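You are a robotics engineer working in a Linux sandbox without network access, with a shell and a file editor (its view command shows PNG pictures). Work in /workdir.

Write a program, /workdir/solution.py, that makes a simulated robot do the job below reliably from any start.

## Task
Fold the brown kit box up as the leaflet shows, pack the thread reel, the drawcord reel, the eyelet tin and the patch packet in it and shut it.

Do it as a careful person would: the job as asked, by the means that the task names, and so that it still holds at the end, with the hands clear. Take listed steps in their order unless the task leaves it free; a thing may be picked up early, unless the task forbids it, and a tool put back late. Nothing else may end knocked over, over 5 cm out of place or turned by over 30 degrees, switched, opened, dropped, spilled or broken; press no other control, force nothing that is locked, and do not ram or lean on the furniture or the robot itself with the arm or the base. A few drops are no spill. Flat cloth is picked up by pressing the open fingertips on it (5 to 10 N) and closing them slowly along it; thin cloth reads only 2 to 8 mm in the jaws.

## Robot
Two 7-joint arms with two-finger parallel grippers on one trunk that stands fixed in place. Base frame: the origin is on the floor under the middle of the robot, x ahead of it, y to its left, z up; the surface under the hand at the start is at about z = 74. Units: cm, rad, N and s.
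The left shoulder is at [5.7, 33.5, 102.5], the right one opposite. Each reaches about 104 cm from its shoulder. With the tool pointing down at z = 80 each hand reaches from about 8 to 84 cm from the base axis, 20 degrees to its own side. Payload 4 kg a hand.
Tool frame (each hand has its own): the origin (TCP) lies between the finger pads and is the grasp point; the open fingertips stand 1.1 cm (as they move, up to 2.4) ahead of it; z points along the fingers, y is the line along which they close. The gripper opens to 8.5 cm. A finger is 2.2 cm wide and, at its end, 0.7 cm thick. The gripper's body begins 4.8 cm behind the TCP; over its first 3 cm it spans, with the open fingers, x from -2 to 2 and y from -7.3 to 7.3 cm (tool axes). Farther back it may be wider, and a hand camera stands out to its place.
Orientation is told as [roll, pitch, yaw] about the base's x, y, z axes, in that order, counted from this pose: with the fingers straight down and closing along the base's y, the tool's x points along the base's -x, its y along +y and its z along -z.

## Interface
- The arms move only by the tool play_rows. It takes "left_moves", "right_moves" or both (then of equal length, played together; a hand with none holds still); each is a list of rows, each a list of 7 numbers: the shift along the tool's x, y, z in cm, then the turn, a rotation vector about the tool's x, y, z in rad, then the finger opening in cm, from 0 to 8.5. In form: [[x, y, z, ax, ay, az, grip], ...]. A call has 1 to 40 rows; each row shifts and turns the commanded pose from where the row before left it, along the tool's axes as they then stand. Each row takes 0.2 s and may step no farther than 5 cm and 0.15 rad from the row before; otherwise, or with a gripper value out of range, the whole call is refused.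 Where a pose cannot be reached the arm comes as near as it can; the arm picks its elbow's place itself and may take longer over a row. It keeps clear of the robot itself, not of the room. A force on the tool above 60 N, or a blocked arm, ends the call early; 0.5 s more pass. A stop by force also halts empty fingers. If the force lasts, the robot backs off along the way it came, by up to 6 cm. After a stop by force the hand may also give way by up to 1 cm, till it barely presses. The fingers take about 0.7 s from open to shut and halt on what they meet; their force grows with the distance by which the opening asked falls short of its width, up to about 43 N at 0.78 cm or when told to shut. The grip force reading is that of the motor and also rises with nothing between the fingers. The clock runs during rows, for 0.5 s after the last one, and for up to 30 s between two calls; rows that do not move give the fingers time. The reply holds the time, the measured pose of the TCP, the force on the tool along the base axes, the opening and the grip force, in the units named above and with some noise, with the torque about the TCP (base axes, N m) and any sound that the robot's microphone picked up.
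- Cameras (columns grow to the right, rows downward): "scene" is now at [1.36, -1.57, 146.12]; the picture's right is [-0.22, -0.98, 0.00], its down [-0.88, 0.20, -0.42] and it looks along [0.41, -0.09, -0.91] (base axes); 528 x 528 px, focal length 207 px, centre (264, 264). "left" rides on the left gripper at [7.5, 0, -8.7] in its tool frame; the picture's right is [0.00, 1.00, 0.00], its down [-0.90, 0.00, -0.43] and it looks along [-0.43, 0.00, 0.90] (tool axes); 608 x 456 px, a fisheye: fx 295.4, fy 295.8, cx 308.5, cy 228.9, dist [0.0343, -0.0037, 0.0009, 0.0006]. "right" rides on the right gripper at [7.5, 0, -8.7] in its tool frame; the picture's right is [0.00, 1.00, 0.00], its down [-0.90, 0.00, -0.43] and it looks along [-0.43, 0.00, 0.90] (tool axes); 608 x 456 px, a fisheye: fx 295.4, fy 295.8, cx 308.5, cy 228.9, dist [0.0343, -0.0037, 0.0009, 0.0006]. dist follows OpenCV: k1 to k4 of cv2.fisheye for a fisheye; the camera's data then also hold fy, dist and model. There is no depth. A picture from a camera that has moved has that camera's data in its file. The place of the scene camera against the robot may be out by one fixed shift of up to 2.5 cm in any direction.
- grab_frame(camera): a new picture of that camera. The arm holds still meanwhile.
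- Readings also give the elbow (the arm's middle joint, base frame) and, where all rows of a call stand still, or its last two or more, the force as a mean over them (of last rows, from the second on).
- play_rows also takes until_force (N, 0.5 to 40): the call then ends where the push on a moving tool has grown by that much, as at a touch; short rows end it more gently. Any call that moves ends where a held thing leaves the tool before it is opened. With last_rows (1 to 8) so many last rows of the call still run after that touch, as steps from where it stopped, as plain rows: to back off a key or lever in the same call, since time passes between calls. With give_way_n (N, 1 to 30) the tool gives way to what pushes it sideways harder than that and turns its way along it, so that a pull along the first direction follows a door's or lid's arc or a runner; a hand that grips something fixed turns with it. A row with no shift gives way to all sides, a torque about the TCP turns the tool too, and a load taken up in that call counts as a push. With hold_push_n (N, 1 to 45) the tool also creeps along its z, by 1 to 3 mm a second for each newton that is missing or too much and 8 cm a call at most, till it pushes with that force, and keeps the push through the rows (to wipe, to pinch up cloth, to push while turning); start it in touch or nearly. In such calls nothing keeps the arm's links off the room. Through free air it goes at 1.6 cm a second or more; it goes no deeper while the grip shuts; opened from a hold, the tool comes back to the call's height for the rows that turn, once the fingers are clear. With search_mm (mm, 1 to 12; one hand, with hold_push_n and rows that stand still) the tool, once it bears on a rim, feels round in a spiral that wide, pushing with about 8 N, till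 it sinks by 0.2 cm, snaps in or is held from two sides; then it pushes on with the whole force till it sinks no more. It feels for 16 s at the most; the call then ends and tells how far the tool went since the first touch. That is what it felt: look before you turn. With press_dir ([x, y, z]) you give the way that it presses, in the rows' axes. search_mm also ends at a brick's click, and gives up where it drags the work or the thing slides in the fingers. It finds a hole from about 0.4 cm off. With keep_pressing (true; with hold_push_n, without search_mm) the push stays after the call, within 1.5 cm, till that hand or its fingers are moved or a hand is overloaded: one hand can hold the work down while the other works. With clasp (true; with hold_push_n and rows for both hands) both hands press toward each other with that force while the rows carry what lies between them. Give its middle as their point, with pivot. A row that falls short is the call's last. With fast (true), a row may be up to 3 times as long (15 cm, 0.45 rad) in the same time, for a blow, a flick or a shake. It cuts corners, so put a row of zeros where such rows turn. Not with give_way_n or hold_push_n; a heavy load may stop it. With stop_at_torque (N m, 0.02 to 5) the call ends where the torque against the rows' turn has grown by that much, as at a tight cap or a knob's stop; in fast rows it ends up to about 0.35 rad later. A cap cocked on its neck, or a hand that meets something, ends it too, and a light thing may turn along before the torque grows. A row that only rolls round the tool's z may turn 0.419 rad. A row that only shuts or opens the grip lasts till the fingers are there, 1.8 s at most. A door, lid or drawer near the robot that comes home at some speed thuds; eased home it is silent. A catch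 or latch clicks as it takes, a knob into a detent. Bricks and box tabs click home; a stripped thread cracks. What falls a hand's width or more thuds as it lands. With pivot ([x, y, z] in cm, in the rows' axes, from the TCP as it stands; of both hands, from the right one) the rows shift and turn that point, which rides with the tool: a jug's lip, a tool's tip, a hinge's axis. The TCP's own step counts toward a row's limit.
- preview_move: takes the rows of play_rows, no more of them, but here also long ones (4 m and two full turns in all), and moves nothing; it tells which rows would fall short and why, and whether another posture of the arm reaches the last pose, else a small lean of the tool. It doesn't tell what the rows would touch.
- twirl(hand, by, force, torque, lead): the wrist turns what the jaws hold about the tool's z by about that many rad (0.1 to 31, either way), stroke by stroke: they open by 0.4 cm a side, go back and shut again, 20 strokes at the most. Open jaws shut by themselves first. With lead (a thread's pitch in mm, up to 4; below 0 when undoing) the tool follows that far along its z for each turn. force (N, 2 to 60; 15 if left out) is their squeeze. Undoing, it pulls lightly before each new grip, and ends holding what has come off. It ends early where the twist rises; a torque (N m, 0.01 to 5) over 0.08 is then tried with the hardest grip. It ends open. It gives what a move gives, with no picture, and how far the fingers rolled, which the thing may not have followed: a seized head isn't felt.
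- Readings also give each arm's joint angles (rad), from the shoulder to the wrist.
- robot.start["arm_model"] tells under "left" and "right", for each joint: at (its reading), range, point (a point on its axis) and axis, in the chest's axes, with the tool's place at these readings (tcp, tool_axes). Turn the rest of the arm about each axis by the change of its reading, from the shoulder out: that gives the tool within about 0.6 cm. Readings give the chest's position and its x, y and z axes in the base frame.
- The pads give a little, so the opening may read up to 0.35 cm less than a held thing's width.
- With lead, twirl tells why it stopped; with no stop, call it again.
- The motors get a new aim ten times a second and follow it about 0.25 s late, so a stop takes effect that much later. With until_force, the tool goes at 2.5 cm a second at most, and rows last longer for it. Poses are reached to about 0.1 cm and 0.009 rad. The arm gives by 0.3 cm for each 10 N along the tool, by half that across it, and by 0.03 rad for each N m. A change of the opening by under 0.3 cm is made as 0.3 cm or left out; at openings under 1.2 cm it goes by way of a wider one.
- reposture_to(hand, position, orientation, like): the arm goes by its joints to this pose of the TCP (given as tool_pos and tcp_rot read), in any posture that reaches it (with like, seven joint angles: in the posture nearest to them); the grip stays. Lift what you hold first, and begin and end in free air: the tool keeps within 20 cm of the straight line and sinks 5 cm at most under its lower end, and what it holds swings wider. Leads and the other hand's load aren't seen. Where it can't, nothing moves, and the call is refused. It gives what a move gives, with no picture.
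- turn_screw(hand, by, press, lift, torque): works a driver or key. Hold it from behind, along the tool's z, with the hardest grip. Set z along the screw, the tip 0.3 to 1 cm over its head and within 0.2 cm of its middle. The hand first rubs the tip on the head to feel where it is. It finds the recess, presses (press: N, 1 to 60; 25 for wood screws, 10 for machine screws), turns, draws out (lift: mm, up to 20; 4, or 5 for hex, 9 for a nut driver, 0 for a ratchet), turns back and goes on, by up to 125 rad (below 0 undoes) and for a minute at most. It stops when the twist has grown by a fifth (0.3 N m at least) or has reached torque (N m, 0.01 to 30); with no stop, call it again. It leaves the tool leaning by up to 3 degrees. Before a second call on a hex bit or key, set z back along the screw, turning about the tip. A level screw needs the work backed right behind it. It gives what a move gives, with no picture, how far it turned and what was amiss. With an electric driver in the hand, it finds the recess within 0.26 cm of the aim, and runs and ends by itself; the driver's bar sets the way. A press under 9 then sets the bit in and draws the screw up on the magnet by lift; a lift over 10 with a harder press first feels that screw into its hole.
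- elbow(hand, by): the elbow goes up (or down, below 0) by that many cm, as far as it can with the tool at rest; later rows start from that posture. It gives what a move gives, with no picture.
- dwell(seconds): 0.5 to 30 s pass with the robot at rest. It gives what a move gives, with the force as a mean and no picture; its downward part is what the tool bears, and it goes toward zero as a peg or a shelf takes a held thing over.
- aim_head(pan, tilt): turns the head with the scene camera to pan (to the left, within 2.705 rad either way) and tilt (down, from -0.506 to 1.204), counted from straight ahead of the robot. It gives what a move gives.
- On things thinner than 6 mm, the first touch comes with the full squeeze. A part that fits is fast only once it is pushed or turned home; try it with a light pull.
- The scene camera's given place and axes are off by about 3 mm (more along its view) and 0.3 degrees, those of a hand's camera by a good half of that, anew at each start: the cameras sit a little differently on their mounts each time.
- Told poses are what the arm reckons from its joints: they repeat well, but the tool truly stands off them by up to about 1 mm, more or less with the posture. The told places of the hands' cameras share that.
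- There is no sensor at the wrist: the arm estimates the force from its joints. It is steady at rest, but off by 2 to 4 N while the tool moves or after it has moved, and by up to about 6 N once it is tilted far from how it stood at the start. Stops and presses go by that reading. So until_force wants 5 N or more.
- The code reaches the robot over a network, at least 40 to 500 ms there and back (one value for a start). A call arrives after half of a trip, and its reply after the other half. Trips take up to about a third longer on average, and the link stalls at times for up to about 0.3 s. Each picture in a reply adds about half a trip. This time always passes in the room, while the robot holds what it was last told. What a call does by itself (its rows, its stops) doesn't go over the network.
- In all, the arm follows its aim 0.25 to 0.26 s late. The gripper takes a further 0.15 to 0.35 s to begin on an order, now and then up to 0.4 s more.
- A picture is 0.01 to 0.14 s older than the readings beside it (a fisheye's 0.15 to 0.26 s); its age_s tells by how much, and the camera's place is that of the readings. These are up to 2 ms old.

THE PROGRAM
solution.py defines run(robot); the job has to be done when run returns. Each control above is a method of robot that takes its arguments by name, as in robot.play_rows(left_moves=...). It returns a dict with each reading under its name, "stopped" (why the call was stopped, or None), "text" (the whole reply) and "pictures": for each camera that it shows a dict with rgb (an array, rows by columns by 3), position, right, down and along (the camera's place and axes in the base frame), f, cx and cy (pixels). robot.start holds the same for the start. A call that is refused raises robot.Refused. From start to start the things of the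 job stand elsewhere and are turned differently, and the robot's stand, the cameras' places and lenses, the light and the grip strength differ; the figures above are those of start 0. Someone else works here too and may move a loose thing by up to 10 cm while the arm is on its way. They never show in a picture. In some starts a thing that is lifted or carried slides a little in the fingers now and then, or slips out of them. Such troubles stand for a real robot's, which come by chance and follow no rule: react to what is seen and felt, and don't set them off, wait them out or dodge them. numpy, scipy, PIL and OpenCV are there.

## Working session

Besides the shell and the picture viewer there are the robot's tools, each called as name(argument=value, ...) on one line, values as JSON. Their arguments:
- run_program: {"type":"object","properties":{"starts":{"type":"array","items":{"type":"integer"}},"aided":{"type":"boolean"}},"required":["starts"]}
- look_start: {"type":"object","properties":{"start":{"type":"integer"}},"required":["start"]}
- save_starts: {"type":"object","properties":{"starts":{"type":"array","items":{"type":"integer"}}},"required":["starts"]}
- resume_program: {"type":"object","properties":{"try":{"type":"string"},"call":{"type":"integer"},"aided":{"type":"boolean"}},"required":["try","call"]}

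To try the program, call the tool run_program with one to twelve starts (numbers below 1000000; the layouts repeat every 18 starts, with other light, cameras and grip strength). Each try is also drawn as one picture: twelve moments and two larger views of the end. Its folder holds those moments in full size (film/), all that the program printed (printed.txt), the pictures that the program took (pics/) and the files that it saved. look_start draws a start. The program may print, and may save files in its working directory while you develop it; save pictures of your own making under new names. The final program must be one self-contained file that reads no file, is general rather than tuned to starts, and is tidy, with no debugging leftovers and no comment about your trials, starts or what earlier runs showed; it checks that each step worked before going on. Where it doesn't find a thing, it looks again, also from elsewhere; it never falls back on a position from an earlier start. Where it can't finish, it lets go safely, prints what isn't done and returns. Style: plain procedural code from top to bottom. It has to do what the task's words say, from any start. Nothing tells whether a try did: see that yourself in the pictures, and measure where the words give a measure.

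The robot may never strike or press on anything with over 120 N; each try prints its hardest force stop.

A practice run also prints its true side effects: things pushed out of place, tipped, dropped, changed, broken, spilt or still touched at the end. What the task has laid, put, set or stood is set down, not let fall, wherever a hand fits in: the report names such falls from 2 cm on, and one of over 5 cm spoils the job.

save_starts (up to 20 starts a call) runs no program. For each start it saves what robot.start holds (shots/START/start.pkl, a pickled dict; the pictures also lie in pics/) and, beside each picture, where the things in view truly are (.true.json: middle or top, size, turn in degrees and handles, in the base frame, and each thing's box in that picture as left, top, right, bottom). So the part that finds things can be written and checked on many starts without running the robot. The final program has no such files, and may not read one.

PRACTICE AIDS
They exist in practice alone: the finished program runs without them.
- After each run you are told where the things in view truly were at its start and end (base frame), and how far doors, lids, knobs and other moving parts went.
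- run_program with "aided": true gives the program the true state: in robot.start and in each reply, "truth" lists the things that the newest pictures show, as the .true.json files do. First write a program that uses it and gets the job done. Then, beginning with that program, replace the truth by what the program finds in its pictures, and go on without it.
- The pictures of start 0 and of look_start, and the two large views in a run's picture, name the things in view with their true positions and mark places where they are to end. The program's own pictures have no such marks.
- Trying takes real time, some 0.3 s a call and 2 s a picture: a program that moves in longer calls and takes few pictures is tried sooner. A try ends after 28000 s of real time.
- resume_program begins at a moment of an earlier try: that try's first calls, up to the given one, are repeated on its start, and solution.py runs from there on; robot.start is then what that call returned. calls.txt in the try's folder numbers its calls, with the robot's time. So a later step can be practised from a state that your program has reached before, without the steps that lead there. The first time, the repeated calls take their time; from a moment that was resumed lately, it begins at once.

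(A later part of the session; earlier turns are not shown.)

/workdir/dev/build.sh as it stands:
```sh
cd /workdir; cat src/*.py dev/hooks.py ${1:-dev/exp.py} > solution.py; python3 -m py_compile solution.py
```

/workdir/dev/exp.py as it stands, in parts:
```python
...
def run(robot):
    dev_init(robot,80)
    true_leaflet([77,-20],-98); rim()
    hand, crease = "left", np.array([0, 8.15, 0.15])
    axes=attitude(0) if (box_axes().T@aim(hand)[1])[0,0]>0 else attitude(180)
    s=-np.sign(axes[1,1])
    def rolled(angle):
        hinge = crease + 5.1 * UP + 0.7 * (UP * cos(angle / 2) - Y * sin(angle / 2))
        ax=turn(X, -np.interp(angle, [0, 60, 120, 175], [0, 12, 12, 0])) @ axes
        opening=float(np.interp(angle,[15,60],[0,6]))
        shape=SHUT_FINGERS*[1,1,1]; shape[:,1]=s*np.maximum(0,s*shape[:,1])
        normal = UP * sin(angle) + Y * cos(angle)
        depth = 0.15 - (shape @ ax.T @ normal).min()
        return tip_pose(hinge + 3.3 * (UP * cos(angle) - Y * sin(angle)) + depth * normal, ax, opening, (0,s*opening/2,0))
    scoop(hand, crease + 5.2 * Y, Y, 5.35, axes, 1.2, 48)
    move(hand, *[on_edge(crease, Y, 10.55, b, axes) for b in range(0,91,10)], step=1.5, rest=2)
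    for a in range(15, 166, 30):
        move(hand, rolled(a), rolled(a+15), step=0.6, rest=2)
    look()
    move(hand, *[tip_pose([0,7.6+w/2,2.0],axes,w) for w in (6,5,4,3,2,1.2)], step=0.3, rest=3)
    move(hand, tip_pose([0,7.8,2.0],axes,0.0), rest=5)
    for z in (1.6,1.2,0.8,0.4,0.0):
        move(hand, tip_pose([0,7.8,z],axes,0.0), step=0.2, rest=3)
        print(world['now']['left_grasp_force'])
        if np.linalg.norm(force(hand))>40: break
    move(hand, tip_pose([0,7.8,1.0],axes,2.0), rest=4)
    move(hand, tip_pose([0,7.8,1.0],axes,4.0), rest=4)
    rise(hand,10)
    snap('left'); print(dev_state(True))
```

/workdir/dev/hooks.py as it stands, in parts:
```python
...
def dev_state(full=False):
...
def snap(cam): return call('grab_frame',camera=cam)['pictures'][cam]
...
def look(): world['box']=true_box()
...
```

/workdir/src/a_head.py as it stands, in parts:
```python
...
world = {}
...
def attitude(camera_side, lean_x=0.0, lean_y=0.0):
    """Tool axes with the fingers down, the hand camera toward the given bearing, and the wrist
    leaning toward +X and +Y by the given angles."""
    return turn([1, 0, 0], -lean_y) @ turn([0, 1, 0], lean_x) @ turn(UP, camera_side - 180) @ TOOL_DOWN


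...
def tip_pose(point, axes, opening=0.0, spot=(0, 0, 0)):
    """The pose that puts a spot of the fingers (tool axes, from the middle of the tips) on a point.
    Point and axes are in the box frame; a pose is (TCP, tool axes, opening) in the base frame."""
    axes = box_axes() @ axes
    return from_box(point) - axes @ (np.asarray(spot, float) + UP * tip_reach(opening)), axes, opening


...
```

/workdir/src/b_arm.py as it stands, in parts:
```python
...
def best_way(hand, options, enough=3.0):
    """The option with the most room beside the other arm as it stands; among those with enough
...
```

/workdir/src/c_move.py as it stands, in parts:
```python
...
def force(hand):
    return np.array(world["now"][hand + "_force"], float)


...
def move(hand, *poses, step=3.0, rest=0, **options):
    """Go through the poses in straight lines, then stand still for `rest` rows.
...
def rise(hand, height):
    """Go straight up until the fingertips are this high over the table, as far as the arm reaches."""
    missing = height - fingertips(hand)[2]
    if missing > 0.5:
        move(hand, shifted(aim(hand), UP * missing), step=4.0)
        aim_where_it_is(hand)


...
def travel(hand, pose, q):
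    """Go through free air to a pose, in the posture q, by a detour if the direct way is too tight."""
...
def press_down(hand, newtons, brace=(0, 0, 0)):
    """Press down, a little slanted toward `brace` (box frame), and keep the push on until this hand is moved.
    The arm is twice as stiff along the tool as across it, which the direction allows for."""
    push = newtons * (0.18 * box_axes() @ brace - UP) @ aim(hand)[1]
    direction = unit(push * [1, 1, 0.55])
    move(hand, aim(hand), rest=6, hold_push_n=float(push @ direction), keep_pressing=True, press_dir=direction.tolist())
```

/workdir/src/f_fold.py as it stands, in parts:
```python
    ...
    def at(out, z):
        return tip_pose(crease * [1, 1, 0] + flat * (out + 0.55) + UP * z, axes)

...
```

```bash
cd /workdir && ls runs runs/019_start2 runs/019_start2/* | head -80 && cat runs/019_start2/printed.txt && ls shots/2 shots/2/pics && cat shots/2/pics/000_scene.true.json | head -c 6000
```

```text
runs/019_start2/calls.txt
runs/019_start2/film.png
runs/019_start2/printed.txt
runs/019_start2/solution.py

runs:
002_start6
003_start1
004_start6
005_start6
006_start2
007_start2
008_start2
009_start2
010_start2
011_start2
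012_start2
013_start2
014_start2
015_start2
016_start2
017_start2
018_start2
019_start2

runs/019_start2:
calls.txt
film
film.png
pics
printed.txt
solution.py

runs/019_start2/film:
00_242s.png
01_242s.png
02_254s.png
03_254s.png
04_270s.png
05_270s.png
06_284s.png
07_284s.png
08_299s.png
09_299s.png
10_300s.png
11_300s.png

runs/019_start2/pics:
136_left.json
136_left.png
#81 scoop:422 l[-0.08 19.97  0.66] F[ 0. -1. -0.] w0.0 Rs=92 Ls=91 Rfe=96 Lfe=95 Rbe=93 Lbe=92 box=[ 44.6 -22.5  74.1  -3.    0. ]
#82 scoop:423 l[-0.12 20.09 -0.03] F[ 1. -3.  3.] w0.0 touch
#83 scoop:425 l[ 0.13 19.29 -0.04] F[-1. 18. 10.] w0.0
#84 scoop:427 l[ 0.2  19.06  1.02] F[-3. 16.  2.] w0.0 WT=6 IW=6
#85 scoop:427 l[ 0.19 18.55  2.36] F[ 0. 16.  5.] w0.0 WT=14 IW=15
#86 scoop:427 l[ 0.19 17.37  3.78] F[-3. 11. 12.] w0.0 WT=10 IW=41 box=[ 44.7 -22.7  74.1  -3.    0. ]
#87 scoop:428 l[ 0.19 20.15  3.99] F[-2. -2.  2.] w0.0 WT=-0 IW=16
#88  l[0.16 9.45 8.22] F[-1.  1.  2.] w0.0 FW=58 WT=14 IW=54
#89  l[0.11 7.94 9.15] F[-0.  0.  2.] w1.9 FW=80 WT=8 IW=40
#90  l[0.2  8.01 7.32] F[ 2. -1.  3.] w6.0 FW=91 WT=10 IW=47
#91  l[0.16 7.24 5.42] F[ 0. -1.  6.] w6.1 WT=14 IW=73
#92  l[0.08 7.41 3.57] F[-0. -2.  6.] w6.1 WT=13 IW=103
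#93  l[0.12 8.41 2.62] F[ 0. -3.  4.] w6.1 Rfe=90 Lfe=90 FW=87 WT=11 IW=128
#94  l[0.02 9.48 2.24] F[  2. -12.   3.] w6.2 Lfe=90 FW=91 WT=19 IW=138 box=[ 44.8 -22.5  74.1  -3.    0. ]
#95  l[-0.12  7.99  2.05] F[-1. -2.  4.] w1.4 WT=42 IW=128 box=[ 44.9 -22.1  74.1  -3.    0. ]
#96  l[-0.1   8.16  1.98] F[-3.  5.  6.] w0.9 WT=54 IW=124
#97  l[-0.08  8.16  1.96] F[-5.  7. 11.] w0.9 WT=58 IW=122
32.3
#98  l[-0.07  8.15  1.95] F[-6.  9. 17.] w0.9
31.9
#99  l[-0.06  8.13  1.95] F[-8. 11. 24.] w0.9 WT=59 IW=121
31.5
#100  l[-0.05  8.13  1.94] F[-8. 11. 29.] w0.9
31.5
#101  l[-0.04  8.12  1.93] F[-10.  13.  34.] w0.9 WT=60 IW=120
32.3
#102  l[0.12 7.7  1.04] F[ 0. -3.  2.] w2.0 FW=90 WT=48 IW=117
#103  l[0.13 7.71 1.04] F[ 1. -3.  1.] w4.0 Lfe=90 FW=88 WT=45 IW=108
#104 rise:291 l[0.15 7.78 9.99] F[ 0. -0.  1.] w4.0 FW=52 WT=33 IW=76
#105 snap:592 grab_frame [taken: ]
 Rs=92 Ls=91 Rfe=90 Lfe=89 Rbe=93 Lbe=92 FW=52 WT=33 IW=76 BW=0 box=[ 44.9 -22.2  74.1  -3.    0. ]
shots/2:
pics
start.pkl

shots/2/pics:
000_left.json
000_left.png
000_left.true.json
000_right.json
000_right.png
000_right.true.json
000_scene.json
000_scene.png
000_scene.true.json
{"time_s": 0.0, "things": [{"name": "brown kit box", "centre": [44.1, -22.2, 74.1], "size": [15.3, 16.3, 0.3], "yaw": 178.0, "tilt": 0, "foot_top_z": [74.0, 74.3], "box": [309, 216, 352, 254]}, {"name": "thread reel", "centre": [36.9, 2.9, 75.6], "size": [3.0, 3.0, 3.2], "yaw": 80.0, "tilt": 0, "foot_top_z": [74.0, 77.2], "box": [262, 238, 270, 248]}, {"name": "brown kit box inside", "top": [44.1, -22.3, 74.3], "size": [12.6, 12.6], "yaw": 178.0}, {"name": "drawcord reel", "centre": [48.8, 15.1, 75.2], "size": [4.4, 4.4, 2.4], "yaw": 59.0, "tilt": 0, "foot_top_z": [74.0, 76.4], "box": [232, 209, 244, 221]}, {"name": "eyelet tin", "centre":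 [37.3, 10.6, 75.0], "size": [3.9, 3.9, 2.0], "yaw": -76.0, "tilt": 0, "foot_top_z": [74.0, 76.0], "box": [240, 235, 251, 247]}, {"name": "patch packet", "centre": [49.5, 2.9, 75.1], "size": [3.4, 5.0, 2.2], "yaw": -96.0, "tilt": 0, "foot_top_z": [74.0, 76.2], "box": [263, 209, 274, 223]}, {"name": "red long-sleeved top", "centre": [69.1, 29.3, 76.4], "corners": [[59.4, 23.4, 74.2], [76.9, 19.4, 74.2], [76.5, 34.0, 74.3], [64.6, 36.2, 75.3]], "top_z": 82.8, "own_corners": [[70.4, 38.9, 74.5], [77.9, 20.7, 74.3], [71.6, 25.0, 74.8], [63.6, 28.7, 74.3]], "lies_open": 0.2, "neck": [75.7, 31.7, 74.1], "box": [192, 154, 239, 195]}, {"name": "brown kit box left side", "centre": [54.3, -22.4, 74.1], "moves": "turns", "axis": [-0.03, -1.0, 0.0], "pivot": [51.8, -22.4, 74.1], "now": -0.0, "shut_open": [90.0, 0.0], "box": [311, 206, 350, 220]}, {"name": "brown kit box left front ear", "centre": [54.6, -11.7, 74.1], "handles": [[53.6, -9.4, 74.1]], "moves": "turns", "axis": [1.0, -0.03, 0.0], "pivot": [54.6, -14.6, 74.1], "now": -0.0, "shut_open": [90.0, 0.0], "box": [297, 205, 312, 216]}, {"name": "brown kit box front wall", "centre": [44.4, -11.4, 74.1], "moves": "turns", "axis": [1.0, -0.03, 0.0], "pivot": [44.3, -14.0, 74.1], "now": -0.0, "shut_open": [90.0, 0.0], "box": [295, 214, 310, 250]}, {"name": "brown kit box inner wall", "centre": [44.6, -5.7, 74.1], "handles": [[44.6, -4.0, 74.1]], "moves": "turns", "axis": [1.0, -0.03, 0.0], "pivot": [44.5, -8.2, 74.1], "now": 0.0, "shut_open": [90.0, 0.0], "box": [281, 214, 296, 247]}, {"name": "brown kit box wall top", "centre": [44.5, -8.6, 74.1], "moves": "turns", "axis": [1.0, -0.03, 0.0], "pivot": [44.5, -8.9, 74.1], "now": -0.0, "shut_open": [90.0, 0.0], "box": [294, 215, 298, 247]}, {"name": "brown kit box left back ear", "centre":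 [54.0, -33.1, 74.1], "handles": [[53.0, -35.3, 74.1]], "moves": "turns", "axis": [-1.0, 0.03, 0.0], "pivot": [54.2, -30.3, 74.1], "now": 0.0, "shut_open": [90.0, 0.0], "box": [349, 210, 364, 221]}, {"name": "brown kit box back wall", "centre": [43.8, -32.9, 74.1], "moves": "turns", "axis": [-1.0, 0.03, 0.0], "pivot": [43.9, -30.3, 74.1], "now": -0.0, "shut_open": [90.0, 0.0], "box": [350, 220, 365, 256]}, {"name": "brown kit box right side", "centre": [33.9, -21.9, 74.1], "moves": "turns", "axis": [0.03, 1.0, 0.0], "pivot": [36.5, -22.0, 74.1], "now": -0.0, "shut_open": [90.0, 0.0], "box": [309, 249, 351, 267]}, {"name": "brown kit box right front ear", "centre": [34.2, -11.2, 74.1], "handles": [[34.7, -8.9, 74.1]], "moves": "turns", "axis": [1.0, -0.03, 0.0], "pivot": [34.1, -14.1, 74.1], "now": -0.0, "shut_open": [90.0, 0.0], "box": [293, 248, 310, 261]}]}
```

View /workdir/start0/pics/000_right.png

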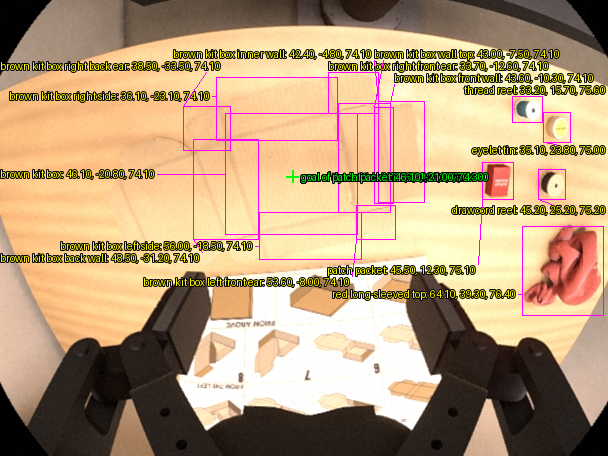

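View /workdir/dev/rect021.png

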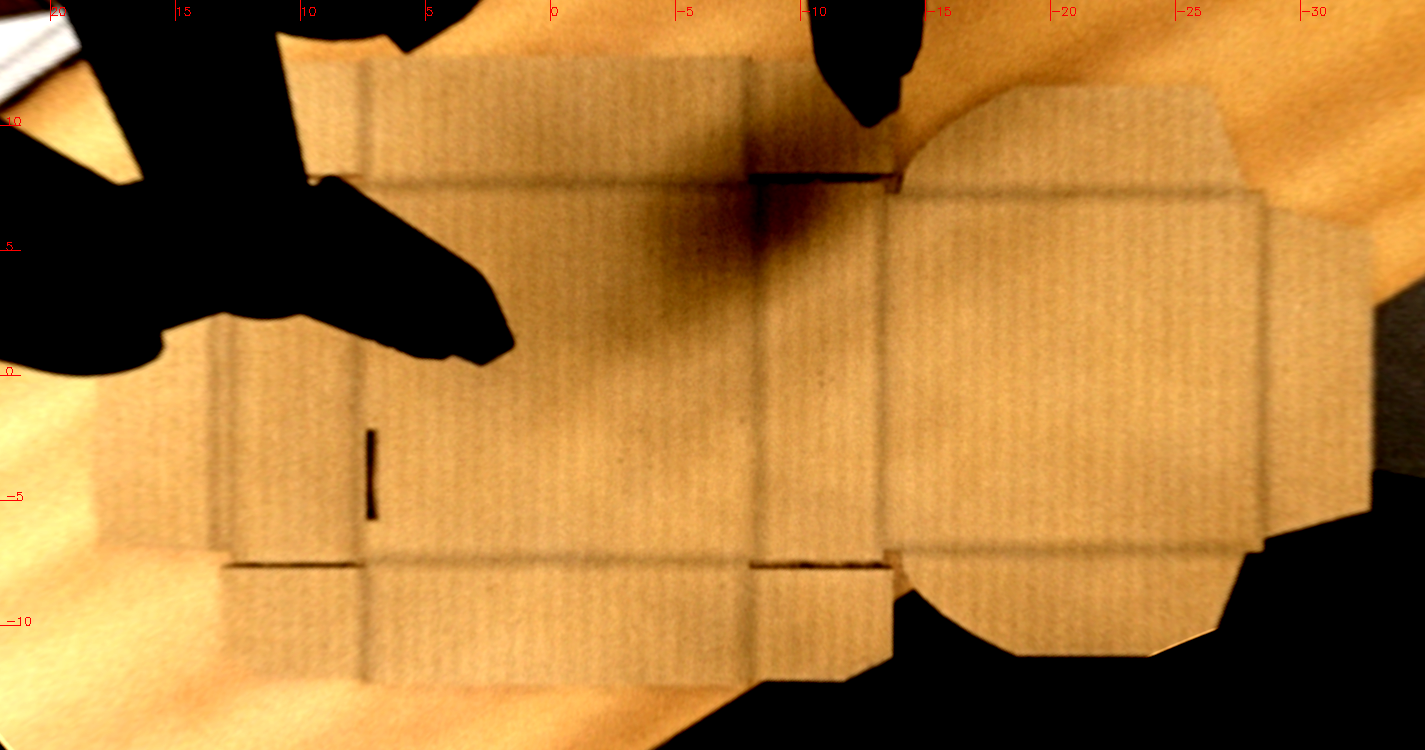

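View /workdir/runs/019_start2/film.png

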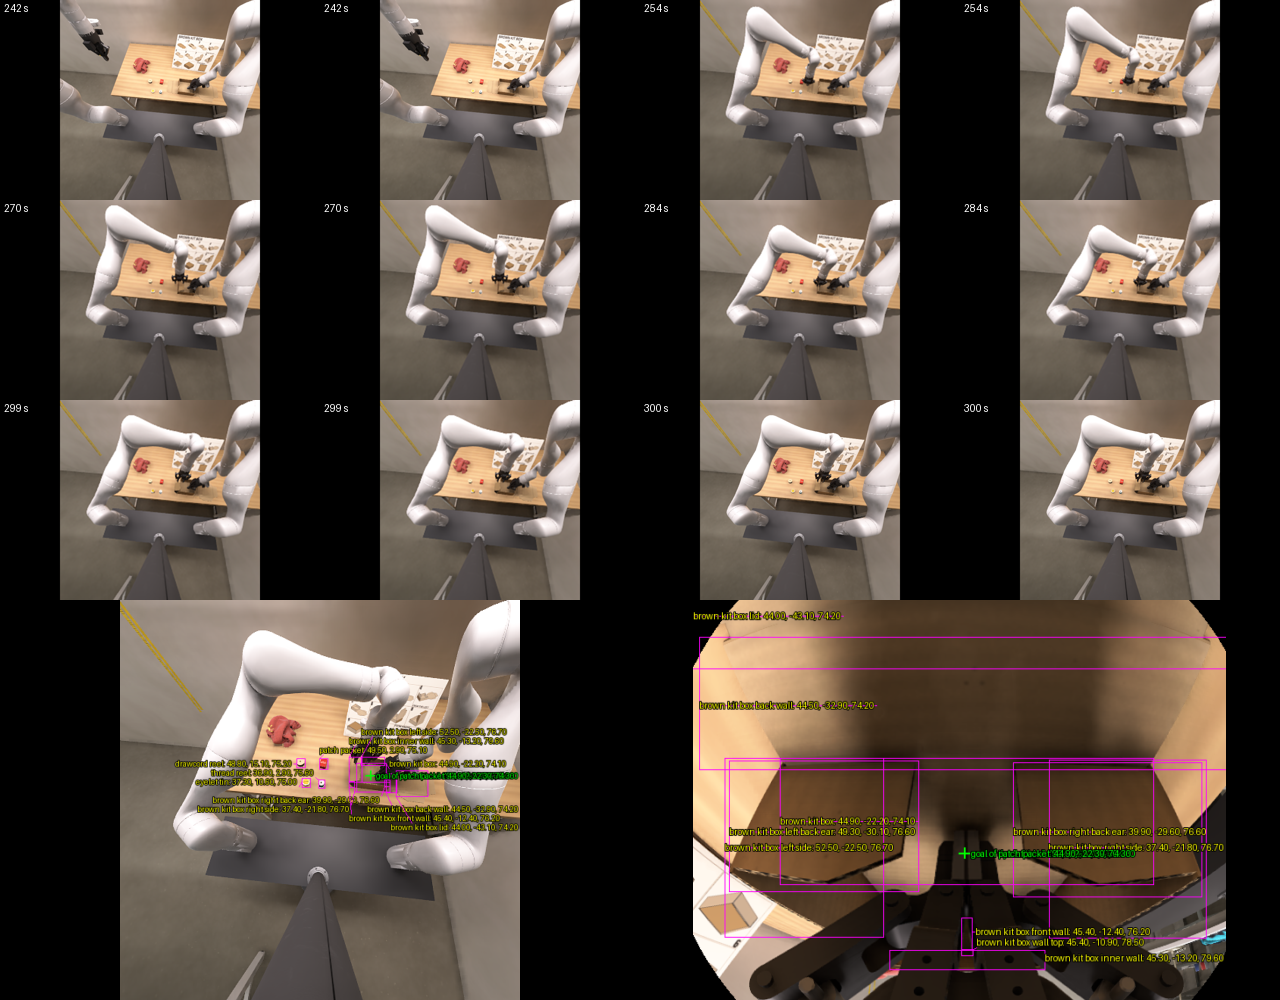

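```bash
cd /workdir && cat runs/018_start2/printed.txt | tail -30; grep -n "def run" -A25 runs/018_start2/solution.py | tail -32; ls dev/*.png pics | head -20
```

```text
#81 scoop:422 l[-0.05 19.97  0.6 ] F[-0. -1.  0.] w0.0 Rs=92 Ls=91 Rfe=96 Lfe=95 Rbe=93 Lbe=92 box=[ 44.6 -22.5  74.1  -3.    0. ]
#82 scoop:423 l[-0.1  20.08 -0.03] F[ 0. -1.  1.] w0.0 touch
#83 scoop:425 l[ 0.06 19.29 -0.04] F[-3. 17.  8.] w0.0
#84 scoop:427 l[ 0.11 19.1   0.96] F[-2. 14.  1.] w0.0 WT=6 IW=6
#85 scoop:427 l[ 0.15 18.47  2.48] F[-1. 15.  5.] w0.0 WT=14 IW=16
#86 scoop:427 l[ 0.17 17.33  3.82] F[-3. 12. 12.] w0.0 WT=11 IW=41 box=[ 44.7 -22.7  74.1  -3.    0. ]
#87 scoop:428 l[ 0.08 20.22  3.9 ] F[-1. -3.  1.] w0.0 WT=-0 IW=16
#88  l[0.12 9.41 8.14] F[-2. -1.  3.] w0.0 FW=57 WT=14 IW=57
#89  l[0.12 6.88 9.2 ] F[-1.  1.  2.] w0.0 FW=78 WT=8 IW=43
#90  l[0.14 4.98 7.79] F[-1. -1.  4.] w0.0 FW=86 WT=11 IW=55
#91  l[0.14 4.25 6.26] F[-0. -2.  6.] w0.0 FW=88 WT=13 IW=76
#92  l[0.12 4.21 4.74] F[-1. -1.  6.] w0.0 FW=91 IW=101
#93  l[0.14 4.55 3.34] F[ 2. -5.  6.] w0.0 Rfe=92 Lfe=91 FW=86 WT=11 IW=124
#94  l[0.13 5.07 2.43] F[  3. -11.   7.] w0.0 FW=91 WT=14 IW=137
#95  l[0.11 5.55 2.03] F[ 3. -9.  7.] w0.0 Rfe=90 Lfe=90 WT=24 IW=136
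#96  l[0.1  5.77 1.87] F[  3. -17.   5.] w0.0 WT=33 IW=132
#97  l[0.09 6.1  1.85] F[  3. -15.   5.] w0.0 WT=40 IW=130 box=[ 44.8 -22.4  74.1  -2.    0. ]
#98  l[0.03 6.44 1.82] F[  2. -19.   2.] w0.0 WT=48 IW=126 box=[ 44.8 -22.2  74.1  -2.    0. ]
#99  l[-0.01  6.77  1.81] F[  4. -19.   0.] w0.0 WT=54 IW=124 box=[ 44.8 -22.   74.1  -2.    0. ]
#100  l[-0.02  6.92  1.82] F[  4. -22.  -0.] w0.0 WT=57 IW=122
#101  l[-0.1   7.13  1.87] F[  4. -26.   0.] w0.0 box=[ 44.8 -21.6  74.1  -2.    0. ]
#102  l[-0.16  7.34  1.9 ] F[  4. -29.  -2.] w0.0 WT=58 IW=122 box=[ 44.8 -21.4  74.1  -1.    0. ]
#103  l[0.09 4.93 1.76] F[ 0. -1.  3.] w0.0 Lfe=90 FW=86 WT=41 IW=101
#104 rise:291 l[ 0.12  4.98 10.05] F[-0. -2.  0.] w0.0 FW=52 WT=32 IW=77
#105 snap:592 grab_frame [taken: ]
 Rs=92 Ls=91 Rfe=90 Lfe=89 Rbe=93 Lbe=92 FW=52 WT=32 IW=77 BW=0 box=[ 44.8 -21.4  74.1  -1.    0. ]
598:def run(robot):
599-    dev_init(robot,80)
600-    true_leaflet([77,-20],-98); rim()
601-    hand, crease = "left", np.array([0, 8.15, 0.15])
602-    axes=attitude(0) if (box_axes().T@aim(hand)[1])[0,0]>0 else attitude(180)
603-    def rolled(angle, axes):
604-        hinge = crease + 5.1 * UP + 0.7 * (UP * cos(angle / 2) - Y * sin(angle / 2))
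605-        return on_face(hinge, UP, -Y, angle, 3.3, turn(X, -np.interp(angle, [0, 60, 120, 175], [0, 20, 20, 0])) @ axes)
606-    scoop(hand, crease + 5.2 * Y, Y, 5.35, axes, 1.2, 48)
607-    move(hand, *[on_edge(crease, Y, 10.55, b, axes) for b in range(0,91,10)], step=1.5, rest=2)
608-    for a in range(15, 166, 30):
609-        move(hand, rolled(a, axes), rolled(a+15, axes), step=1.0, rest=2)
610-    lean=turn(X,8)@axes
611-    for y in (6.4,6.8,7.2,7.6,8.0,8.4,8.8,9.2):
612-        move(hand, tip_pose([0,y,1.6],lean), step=0.5, rest=4)
613-        if np.linalg.norm(force(hand))>32: break
614-    move(hand, tip_pose([0,5.0,1.8],axes), step=0.5, rest=3)
615-    rise(hand,10)
616-    snap('left'); print(dev_state(True))
dev/m0.png
dev/m1.png
dev/rect019.png
dev/rect021.png
dev/rect023.png
dev/va.png
dev/vb.png

pics:
```

View /workdir/dev/vb.png

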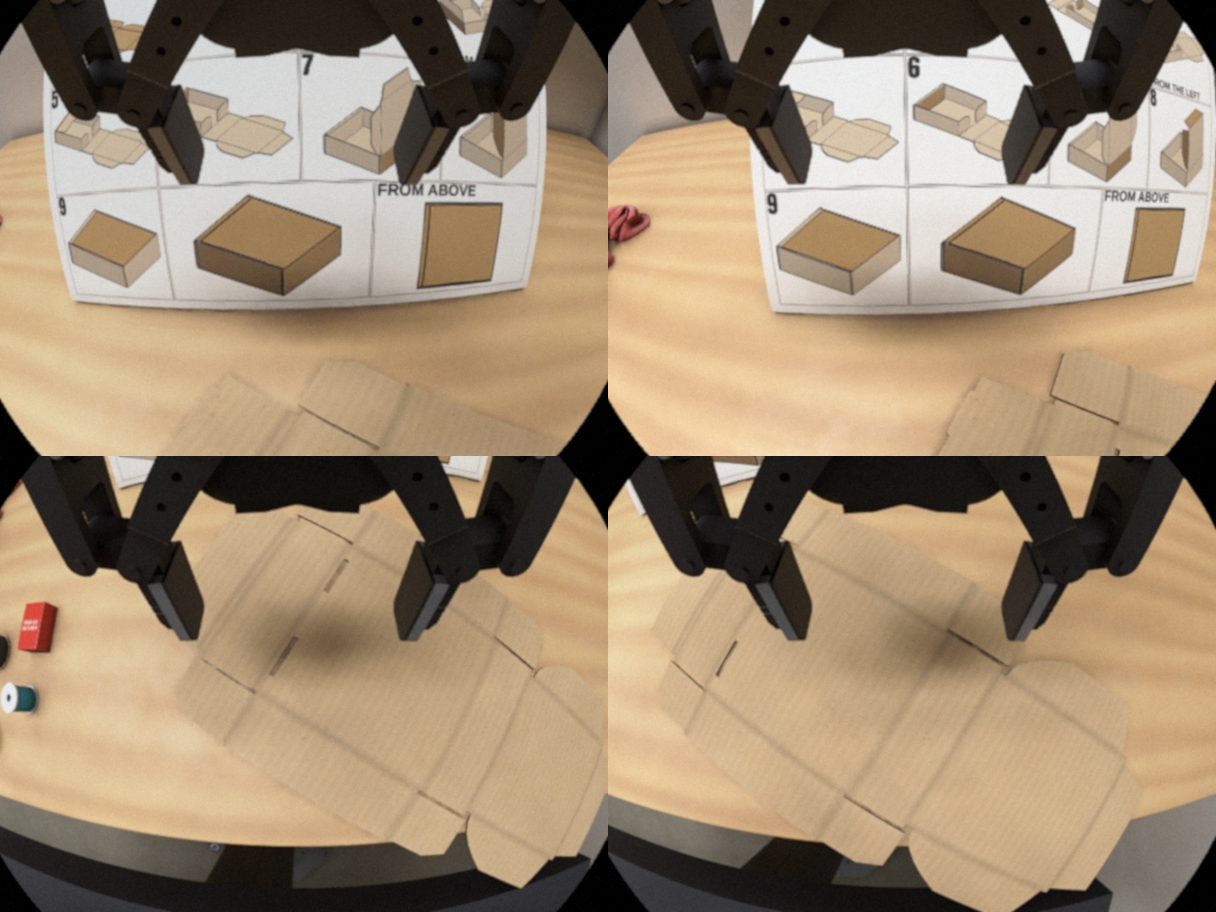

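```bash
cd /workdir && python - <<'E'
import re
s=open('dev/exp.py').read()
i=s.index("    move(hand, *[tip_pose([0,7.6+w/2")
s=s[:i]+'''    move(hand, *[tip_pose([0,7.6+w/2,2.0],axes,w) for w in (6,5,4,3,2,1.3)], step=0.3, rest=3)
    look()
    rise('right',9)
    opts=[[tip_pose([x,7.55,z],attitude(side,lx*np.sign(x),ly)) for z in (8.5,6.7)] for ly in (-15,-25,-35) for lx in (0,15,25) for x in (-5,5) for side in (0,90,180,270)]
    k,q,m=best_way('right',opts,1.5); print('press option',k,m)
    travel('right',opts[k][0],q)
    move('right',opts[k][1])
    for n in (8,16,24,32):
        press_down('right',n)
        print('left F',force('left'),world['now']['left_opening'],world['now']['left_grasp_force'])
    move(hand, tip_pose([0,7.8,2.0],axes,0.9), rest=6)
    print('right F',force('right'))
    move(hand, tip_pose([0,7.8,2.0],axes,0.0), rest=6)
    move(hand, tip_pose([0,7.8,2.0],axes,4.0), rest=4)
    rise('right',9)
    rise(hand,10)
    snap('left'); print(dev_state(True))
'''
open('dev/exp.py','w').write(s)
E
sh dev/build.sh && python -c "import solution"
```

```text
(no output)
```

resume_program(try="017_start2", call=80, aided=true)

```text
start 2: the program crashed; ended at 284 s after 17 calls; force stops 0; side effects: kit box front is still touched; kit box inner is still touched; picture: runs/020_start2/film.png
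truly, at the start (base frame, cm): brown kit box middle [44.1, -22.2, 74.1], turned 178.0 degrees; thread reel middle [36.9, 2.9, 75.6], turned 80.0 degrees; brown kit box inside top [44.1, -22.3, 74.3], turned 178.0 degrees; drawcord reel middle [48.8, 15.1, 75.2], turned 59.0 degrees; eyelet tin middle [37.3, 10.6, 75.0], turned -76.0 degrees; patch packet middle [49.5, 2.9, 75.1], turned -96.0 degrees; red long-sleeved top middle [69.1, 29.3, 76.4], its own corners (two of the hem, then the upper outer ends) [[70.4, 38.9, 74.5], [77.9, 20.7, 74.3], [71.6, 25.0, 74.8], [63.6, 28.7, 74.3]], the middle of its top edge [75.7, 31.7, 74.1], 20% lying open; brown kit box left side middle [54.3, -22.4, 74.1], turned to -0.0 degrees (shut 90.0, open 0.0); brown kit box left front ear middle [54.6, -11.7, 74.1], turned to -0.0 degrees (shut 90.0, open 0.0); brown kit box front wall middle [44.4, -11.4, 74.1], turned to -0.0 degrees (shut 90.0, open 0.0); brown kit box inner wall middle [44.6, -5.7, 74.1], turned to 0.0 degrees (shut 90.0, open 0.0); brown kit box wall top middle [44.5, -8.6, 74.1], turned to -0.0 degrees (shut 90.0, open 0.0); brown kit box left back ear middle [54.0, -33.1, 74.1], turned to 0.0 degrees (shut 90.0, open 0.0); brown kit box back wall middle [43.8, -32.9, 74.1], turned to -0.0 degrees (shut 90.0, open 0.0); brown kit box right side middle [33.9, -21.9, 74.1], turned to -0.0 degrees (shut 90.0, open 0.0); brown kit box right front ear middle [34.2, -11.2, 74.1], turned to -0.0 degrees (shut 90.0, open 0.0)
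truly, at the end (base frame, cm): brown kit box middle [45.0, -21.9, 74.2], turned 177.0 degrees; thread reel middle [36.9, 2.9, 75.6], turned 80.0 degrees; brown kit box inside top [45.0, -22.1, 74.3], turned 177.0 degrees; drawcord reel middle [48.8, 15.1, 75.2], turned 59.0 degrees; eyelet tin middle [37.3, 10.6, 75.0], turned -76.0 degrees; patch packet middle [49.5, 2.9, 75.1], turned -96.0 degrees; brown kit box wall top middle [45.4, -14.0, 79.5], turned to 41.4 degrees (shut 90.0, open 0.0); brown kit box inner wall middle [45.4, -14.7, 77.3], turned to 127.6 degrees (shut 90.0, open 0.0); brown kit box front wall middle [45.4, -13.8, 76.7], turned to 90.5 degrees (shut 90.0, open 0.0); brown kit box right front ear middle [40.8, -13.9, 76.6], turned to 90.1 degrees (shut 90.0, open 0.0); brown kit box left front ear middle [50.1, -14.3, 76.7], turned to 90.1 degrees (shut 90.0, open 0.0); brown kit box right back ear middle [39.9, -29.3, 76.6], turned to 92.9 degrees (shut 90.0, open 0.0); brown kit box left back ear middle [49.4, -29.9, 76.7], turned to 91.7 degrees (shut 90.0, open 0.0); brown kit box right side middle [37.5, -21.5, 76.7], turned to 91.9 degrees (shut 90.0, open 0.0); brown kit box left side middle [52.6, -22.3, 76.7], turned to 91.0 degrees (shut 90.0, open 0.0); brown kit box back wall middle [44.5, -32.6, 74.2], turned to -0.0 degrees (shut 90.0, open 0.0)
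truly, parts that move: brown kit box left side turns from 90 (shut) to 0 (open) degrees: -0 at the start, -0 to 91 on the way, 91 at the end; brown kit box left front ear turns from 90 (shut) to 0 (open) degrees: -0 at the start, -0 to 94.6 on the way, 90.1 at the end; brown kit box front wall turns from 90 (shut) to 0 (open) degrees: -0 at the start, -0 to 90.7 on the way, 90.5 at the end; brown kit box inner wall turns from 90 (shut) to 0 (open) degrees: 0 at the start, 0 to 137.9 on the way, 127.6 at the end; brown kit box wall top turns from 90 (shut) to 0 (open) degrees: -0 at the start, -0.4 to 41.4 on the way, 41.4 at the end; brown kit box left back ear turns from 90 (shut) to 0 (open) degrees: 0 at the start, 0 to 91.7 on the way, 91.7 at the end; brown kit box back wall turns from 90 (shut) to 0 (open) degrees: -0 at the start, -0 to -0 on the way, -0 at the end; brown kit box right side turns from 90 (shut) to 0 (open) degrees: -0 at the start, -0 to 91.9 on the way, 91.9 at the end
#81 scoop:422 l[-0.08 19.97  0.66] F[ 0. -1. -0.] w0.0 Rs=92 Ls=91 Rfe=96 Lfe=95 Rbe=93 Lbe=92 box=[ 44.6 -22.5  74.1  -3.    0. ]
#82 scoop:423 l[-0.12 20.09 -0.03] F[ 1. -3.  3.] w0.0 touch
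#83 scoop:425 l[ 0.13 19.29 -0.04] F[-1. 18. 10.] w0.0
#84 scoop:427 l[ 0.2  19.06  1.02] F[-3. 16.  2.] w0.0 WT=6 IW=6
#85 scoop:427 l[ 0.19 18.55  2.36] F[ 0. 16.  5.] w0.0 WT=14 IW=15
#86 scoop:427 l[ 0.19 17.37  3.78] F[-3. 11. 12.] w0.0 WT=10 IW=41 box=[ 44.7 -22.7  74.1  -3.    0. ]
#87 scoop:428 l[ 0.19 20.15  3.99] F[-2. -2.  2.] w0.0 WT=-0 IW=16
#88  l[0.16 9.45 8.22] F[-1.  1.  2.] w0.0 FW=58 WT=14 IW=54
#89  l[0.11 7.94 9.15] F[-0.  0.  2.] w1.9 FW=80 WT=8 IW=40
#90  l[0.2  8.01 7.32] F[ 2. -1.  3.] w6.0 FW=91 WT=10 IW=47
#91  l[0.16 7.24 5.42] F[ 0. -1.  6.] w6.1 WT=14 IW=73
#92  l[0.08 7.41 3.57] F[-0. -2.  6.] w6.1 WT=13 IW=103
#93  l[0.12 8.41 2.62] F[ 0. -3.  4.] w6.1 Rfe=90 Lfe=90 FW=87 WT=11 IW=128
#94  l[0.02 9.48 2.24] F[  2. -12.   3.] w6.2 Lfe=90 FW=91 WT=19 IW=138 box=[ 44.8 -22.5  74.1  -3.    0. ]
#95  l[-0.12  7.95  2.05] F[ 0. -3.  5.] w1.5 WT=40 IW=128 box=[ 44.9 -22.1  74.1  -3.    0. ]
#96 rise:291 r[-0.24 -2.43  7.24] F[-2.  0. -0.] w0.0 WT=41 IW=128 box=[ 45.  -21.9  74.2  -3.    0. ]
press option 57 -0.8348397195539117
# 97 reposture_to RAISED it found no way there; nothing moved
Traceback (most recent call last):
  File "solution.py", line 622, in run
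    travel('right',opts[k][0],q)
    ~~~~~~^^^^^^^^^^^^^^^^^^^^^^
  File "solution.py", line 331, in travel
    reply = call("reposture_to", hand=hand, position=via[0].tolist(), like=like.tolist(),
  File "solution.py", line 551, in call
    try: r=_call(control, **a)
           ~~~~~^^^^^^^^^^^^^^
  File "solution.py", line 223, in call
    reply = getattr(world["robot"], control)(**arguments)
Refused: it found no way there; nothing moved
```

```bash
cd /workdir && python - <<'E'
import re
s=open('dev/exp.py').read()
s=s.replace("[15,60],[0,6]","[15,60],[0,8.5]")
i=s.index("    move(hand, *[tip_pose([0,7.6+w/2")
s=s[:i]+'''    def at(y,z): return tip_pose([0,y,z],axes,8.5,(0,s*4.25,0))
    for y,z in ((7.0,2.0),(7.6,2.0),(8.2,2.0),(8.4,1.6),(8.4,1.2),(8.4,0.8),(8.4,0.4),(8.4,0.0),(8.4,-0.4),(8.4,-0.8)):
        move(hand, at(y,z), step=0.2, rest=4)
        if np.linalg.norm(force(hand))>42: break
    move(hand, at(5.5,2.0), step=0.4, rest=4)
    rise(hand,10)
    snap('left'); print(dev_state(True))
'''
open('dev/exp.py','w').write(s)
E
sh dev/build.sh && python -c "import solution"
```

```text
(no output)
```

resume_program(try="017_start2", call=80, aided=true)

```text
start 2: the program ran to its end; ended at 305 s after 27 calls; force stops 0; side effects: kit box is still touched; picture: runs/021_start2/film.png
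truly, at the start (base frame, cm): brown kit box middle [44.1, -22.2, 74.1], turned 178.0 degrees; thread reel middle [36.9, 2.9, 75.6], turned 80.0 degrees; brown kit box inside top [44.1, -22.3, 74.3], turned 178.0 degrees; drawcord reel middle [48.8, 15.1, 75.2], turned 59.0 degrees; eyelet tin middle [37.3, 10.6, 75.0], turned -76.0 degrees; patch packet middle [49.5, 2.9, 75.1], turned -96.0 degrees; red long-sleeved top middle [69.1, 29.3, 76.4], its own corners (two of the hem, then the upper outer ends) [[70.4, 38.9, 74.5], [77.9, 20.7, 74.3], [71.6, 25.0, 74.8], [63.6, 28.7, 74.3]], the middle of its top edge [75.7, 31.7, 74.1], 20% lying open; brown kit box left side middle [54.3, -22.4, 74.1], turned to -0.0 degrees (shut 90.0, open 0.0); brown kit box left front ear middle [54.6, -11.7, 74.1], turned to -0.0 degrees (shut 90.0, open 0.0); brown kit box front wall middle [44.4, -11.4, 74.1], turned to -0.0 degrees (shut 90.0, open 0.0); brown kit box inner wall middle [44.6, -5.7, 74.1], turned to 0.0 degrees (shut 90.0, open 0.0); brown kit box wall top middle [44.5, -8.6, 74.1], turned to -0.0 degrees (shut 90.0, open 0.0); brown kit box left back ear middle [54.0, -33.1, 74.1], turned to 0.0 degrees (shut 90.0, open 0.0); brown kit box back wall middle [43.8, -32.9, 74.1], turned to -0.0 degrees (shut 90.0, open 0.0); brown kit box right side middle [33.9, -21.9, 74.1], turned to -0.0 degrees (shut 90.0, open 0.0); brown kit box right front ear middle [34.2, -11.2, 74.1], turned to -0.0 degrees (shut 90.0, open 0.0)
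truly, at the end (base frame, cm): brown kit box middle [44.9, -22.1, 74.1], turned 178.0 degrees; thread reel middle [36.9, 2.9, 75.6], turned 80.0 degrees; brown kit box inside top [44.9, -22.2, 74.3], turned 178.0 degrees; drawcord reel middle [48.8, 15.1, 75.2], turned 59.0 degrees; eyelet tin middle [37.3, 10.6, 75.0], turned -76.0 degrees; patch packet middle [49.5, 2.9, 75.1], turned -96.0 degrees; brown kit box inner wall middle [45.3, -13.3, 79.4], turned to 78.3 degrees (shut 90.0, open 0.0); brown kit box right back ear middle [39.8, -29.5, 76.6], turned to 92.9 degrees (shut 90.0, open 0.0); brown kit box left back ear middle [49.3, -30.0, 76.6], turned to 91.7 degrees (shut 90.0, open 0.0); brown kit box wall top middle [45.4, -10.8, 78.5], turned to 36.2 degrees (shut 90.0, open 0.0); brown kit box back wall middle [44.4, -32.8, 74.2], turned to 0.0 degrees (shut 90.0, open 0.0); brown kit box right side middle [37.3, -21.7, 76.7], turned to 91.6 degrees (shut 90.0, open 0.0); brown kit box left side middle [52.5, -22.4, 76.7], turned to 91.0 degrees (shut 90.0, open 0.0); brown kit box front wall middle [45.3, -12.4, 76.2], turned to 52.3 degrees (shut 90.0, open 0.0); brown kit box left front ear middle [49.9, -14.4, 76.6], turned to 89.2 degrees (shut 90.0, open 0.0); brown kit box lid middle [44.0, -43.0, 74.2], turned to -0.0 degrees (shut 90.0, open 0.0)
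truly, parts that move: brown kit box left side turns from 90 (shut) to 0 (open) degrees: -0 at the start, -0 to 91.4 on the way, 91 at the end; brown kit box left front ear turns from 90 (shut) to 0 (open) degrees: -0 at the start, -0 to 94.6 on the way, 89.2 at the end; brown kit box front wall turns from 90 (shut) to 0 (open) degrees: -0 at the start, -0 to 90.7 on the way, 52.3 at the end; brown kit box inner wall turns from 90 (shut) to 0 (open) degrees: 0 at the start, 0 to 137.8 on the way, 78.3 at the end; brown kit box wall top turns from 90 (shut) to 0 (open) degrees: -0 at the start, -0.4 to 68.1 on the way, 36.2 at the end; brown kit box left back ear turns from 90 (shut) to 0 (open) degrees: 0 at the start, 0 to 91.7 on the way, 91.7 at the end; brown kit box back wall turns from 90 (shut) to 0 (open) degrees: -0 at the start, -0 to -0 on the way, 0 at the end; brown kit box right side turns from 90 (shut) to 0 (open) degrees: -0 at the start, -0 to 91.9 on the way, 91.6 at the end
#81 scoop:422 l[-0.08 19.97  0.66] F[ 0. -1. -0.] w0.0 Rs=92 Ls=91 Rfe=96 Lfe=95 Rbe=93 Lbe=92 box=[ 44.6 -22.5  74.1  -3.    0. ]
#82 scoop:423 l[-0.12 20.09 -0.03] F[ 1. -3.  3.] w0.0 touch
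#83 scoop:425 l[ 0.13 19.29 -0.04] F[-1. 18. 10.] w0.0
#84 scoop:427 l[ 0.2  19.06  1.02] F[-3. 16.  2.] w0.0 WT=6 IW=6
#85 scoop:427 l[ 0.19 18.55  2.36] F[ 0. 16.  5.] w0.0 WT=14 IW=15
#86 scoop:427 l[ 0.19 17.37  3.78] F[-3. 11. 12.] w0.0 WT=10 IW=41 box=[ 44.7 -22.7  74.1  -3.    0. ]
#87 scoop:428 l[ 0.19 20.15  3.99] F[-2. -2.  2.] w0.0 WT=-0 IW=16
#88  l[0.16 9.45 8.22] F[-1.  1.  2.] w0.0 FW=58 WT=14 IW=54
#89  l[0.13 8.4  9.09] F[-0. -1.  1.] w2.8 FW=80 WT=8 IW=40
#90  l[0.13 9.27 7.02] F[-1. -1.  5.] w8.5 FW=90 WT=10 IW=48
#91  l[0.13 8.47 5.16] F[-1. -1.  6.] w8.6 WT=14 IW=73
#92  l[0.14 8.61 3.32] F[-1. -2.  4.] w8.5 WT=13 IW=103
#93  l[0.17 9.65 2.43] F[ 0. -2.  4.] w8.5 Rfe=90 Lfe=90 FW=88 WT=11 IW=129
#94  l[ 0.08 10.67  2.16] F[  4. -16.   1.] w8.6 Lfe=90 FW=91 WT=19 IW=138 box=[ 44.8 -22.5  74.1  -3.    0. ]
#95  l[-0.07 10.67  2.16] F[  1. -12.   2.] w8.6 WT=22 IW=136
#96  l[-0.06 10.94  1.96] F[  1. -15.  -2.] w8.6 WT=30 IW=134
#97  l[-0.08 11.54  1.93] F[  1. -15.  -2.] w8.6 WT=40 IW=130 box=[ 44.9 -22.1  74.1  -3.    0. ]
#98  l[-0.06 11.8   1.8 ] F[ -1. -13.   2.] w8.6 WT=48 IW=126
#99  l[-0.03 11.93  1.55] F[ -2. -10.   7.] w8.6 WT=53 IW=124
#100  l[ 0.06 12.01  1.16] F[-1. -9.  5.] w8.5 WT=57 IW=122
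#101  l[ 0.07 11.96  0.98] F[-3. -8.  9.] w8.5 IW=121
#102  l[ 0.1  11.88  0.86] F[-2. -8. 13.] w8.6 WT=59
#103  l[ 0.16 11.79  0.63] F[-1. -8. 15.] w8.6 WT=61 IW=119
#104  l[ 0.17 11.69  0.4 ] F[-1. -8. 18.] w8.6 WT=68 IW=112
#105  l[0.12 9.68 2.03] F[ 0. -1.  2.] w8.5 Lfe=90 FW=86 WT=46 IW=98
#106 rise:291 l[0.07 9.69 9.88] F[-1. -1.  1.] w8.5 FW=52 WT=36 IW=78 box=[ 44.9 -22.1  74.1  -2.    0. ]
#107 snap:592 grab_frame [taken: ]
 Rs=92 Ls=91 Rfe=90 Lfe=89 Rbe=93 Lbe=92 FW=52 WT=36 IW=78 BW=0 box=[ 44.9 -22.1  74.1  -2.    0. ]
```

```bash
cd /workdir && python - <<'E'
s=open('dev/exp.py').read()
s=s.replace("((7.0,2.0),(7.6,2.0),(8.2,2.0),(8.4,1.6),(8.4,1.2),(8.4,0.8),(8.4,0.4),(8.4,0.0),(8.4,-0.4),(8.4,-0.8))","((8.4,1.8),(8.8,1.0),(9.0,0.4),(9.2,0.0),(9.4,-0.4),(9.5,-0.7),(9.6,-1.0),(9.7,-1.3),(9.8,-1.6))")
s=s.replace("    for a in range(15, 166, 30):\n        move(hand, rolled(a), rolled(a+15), step=0.6, rest=2)","    move(hand, *[rolled(a) for a in range(15,181,15)], step=0.8, rest=2)")
open('dev/exp.py','w').write(s)
E
sh dev/build.sh && python -c "import solution"
```

```text
(no output)
```

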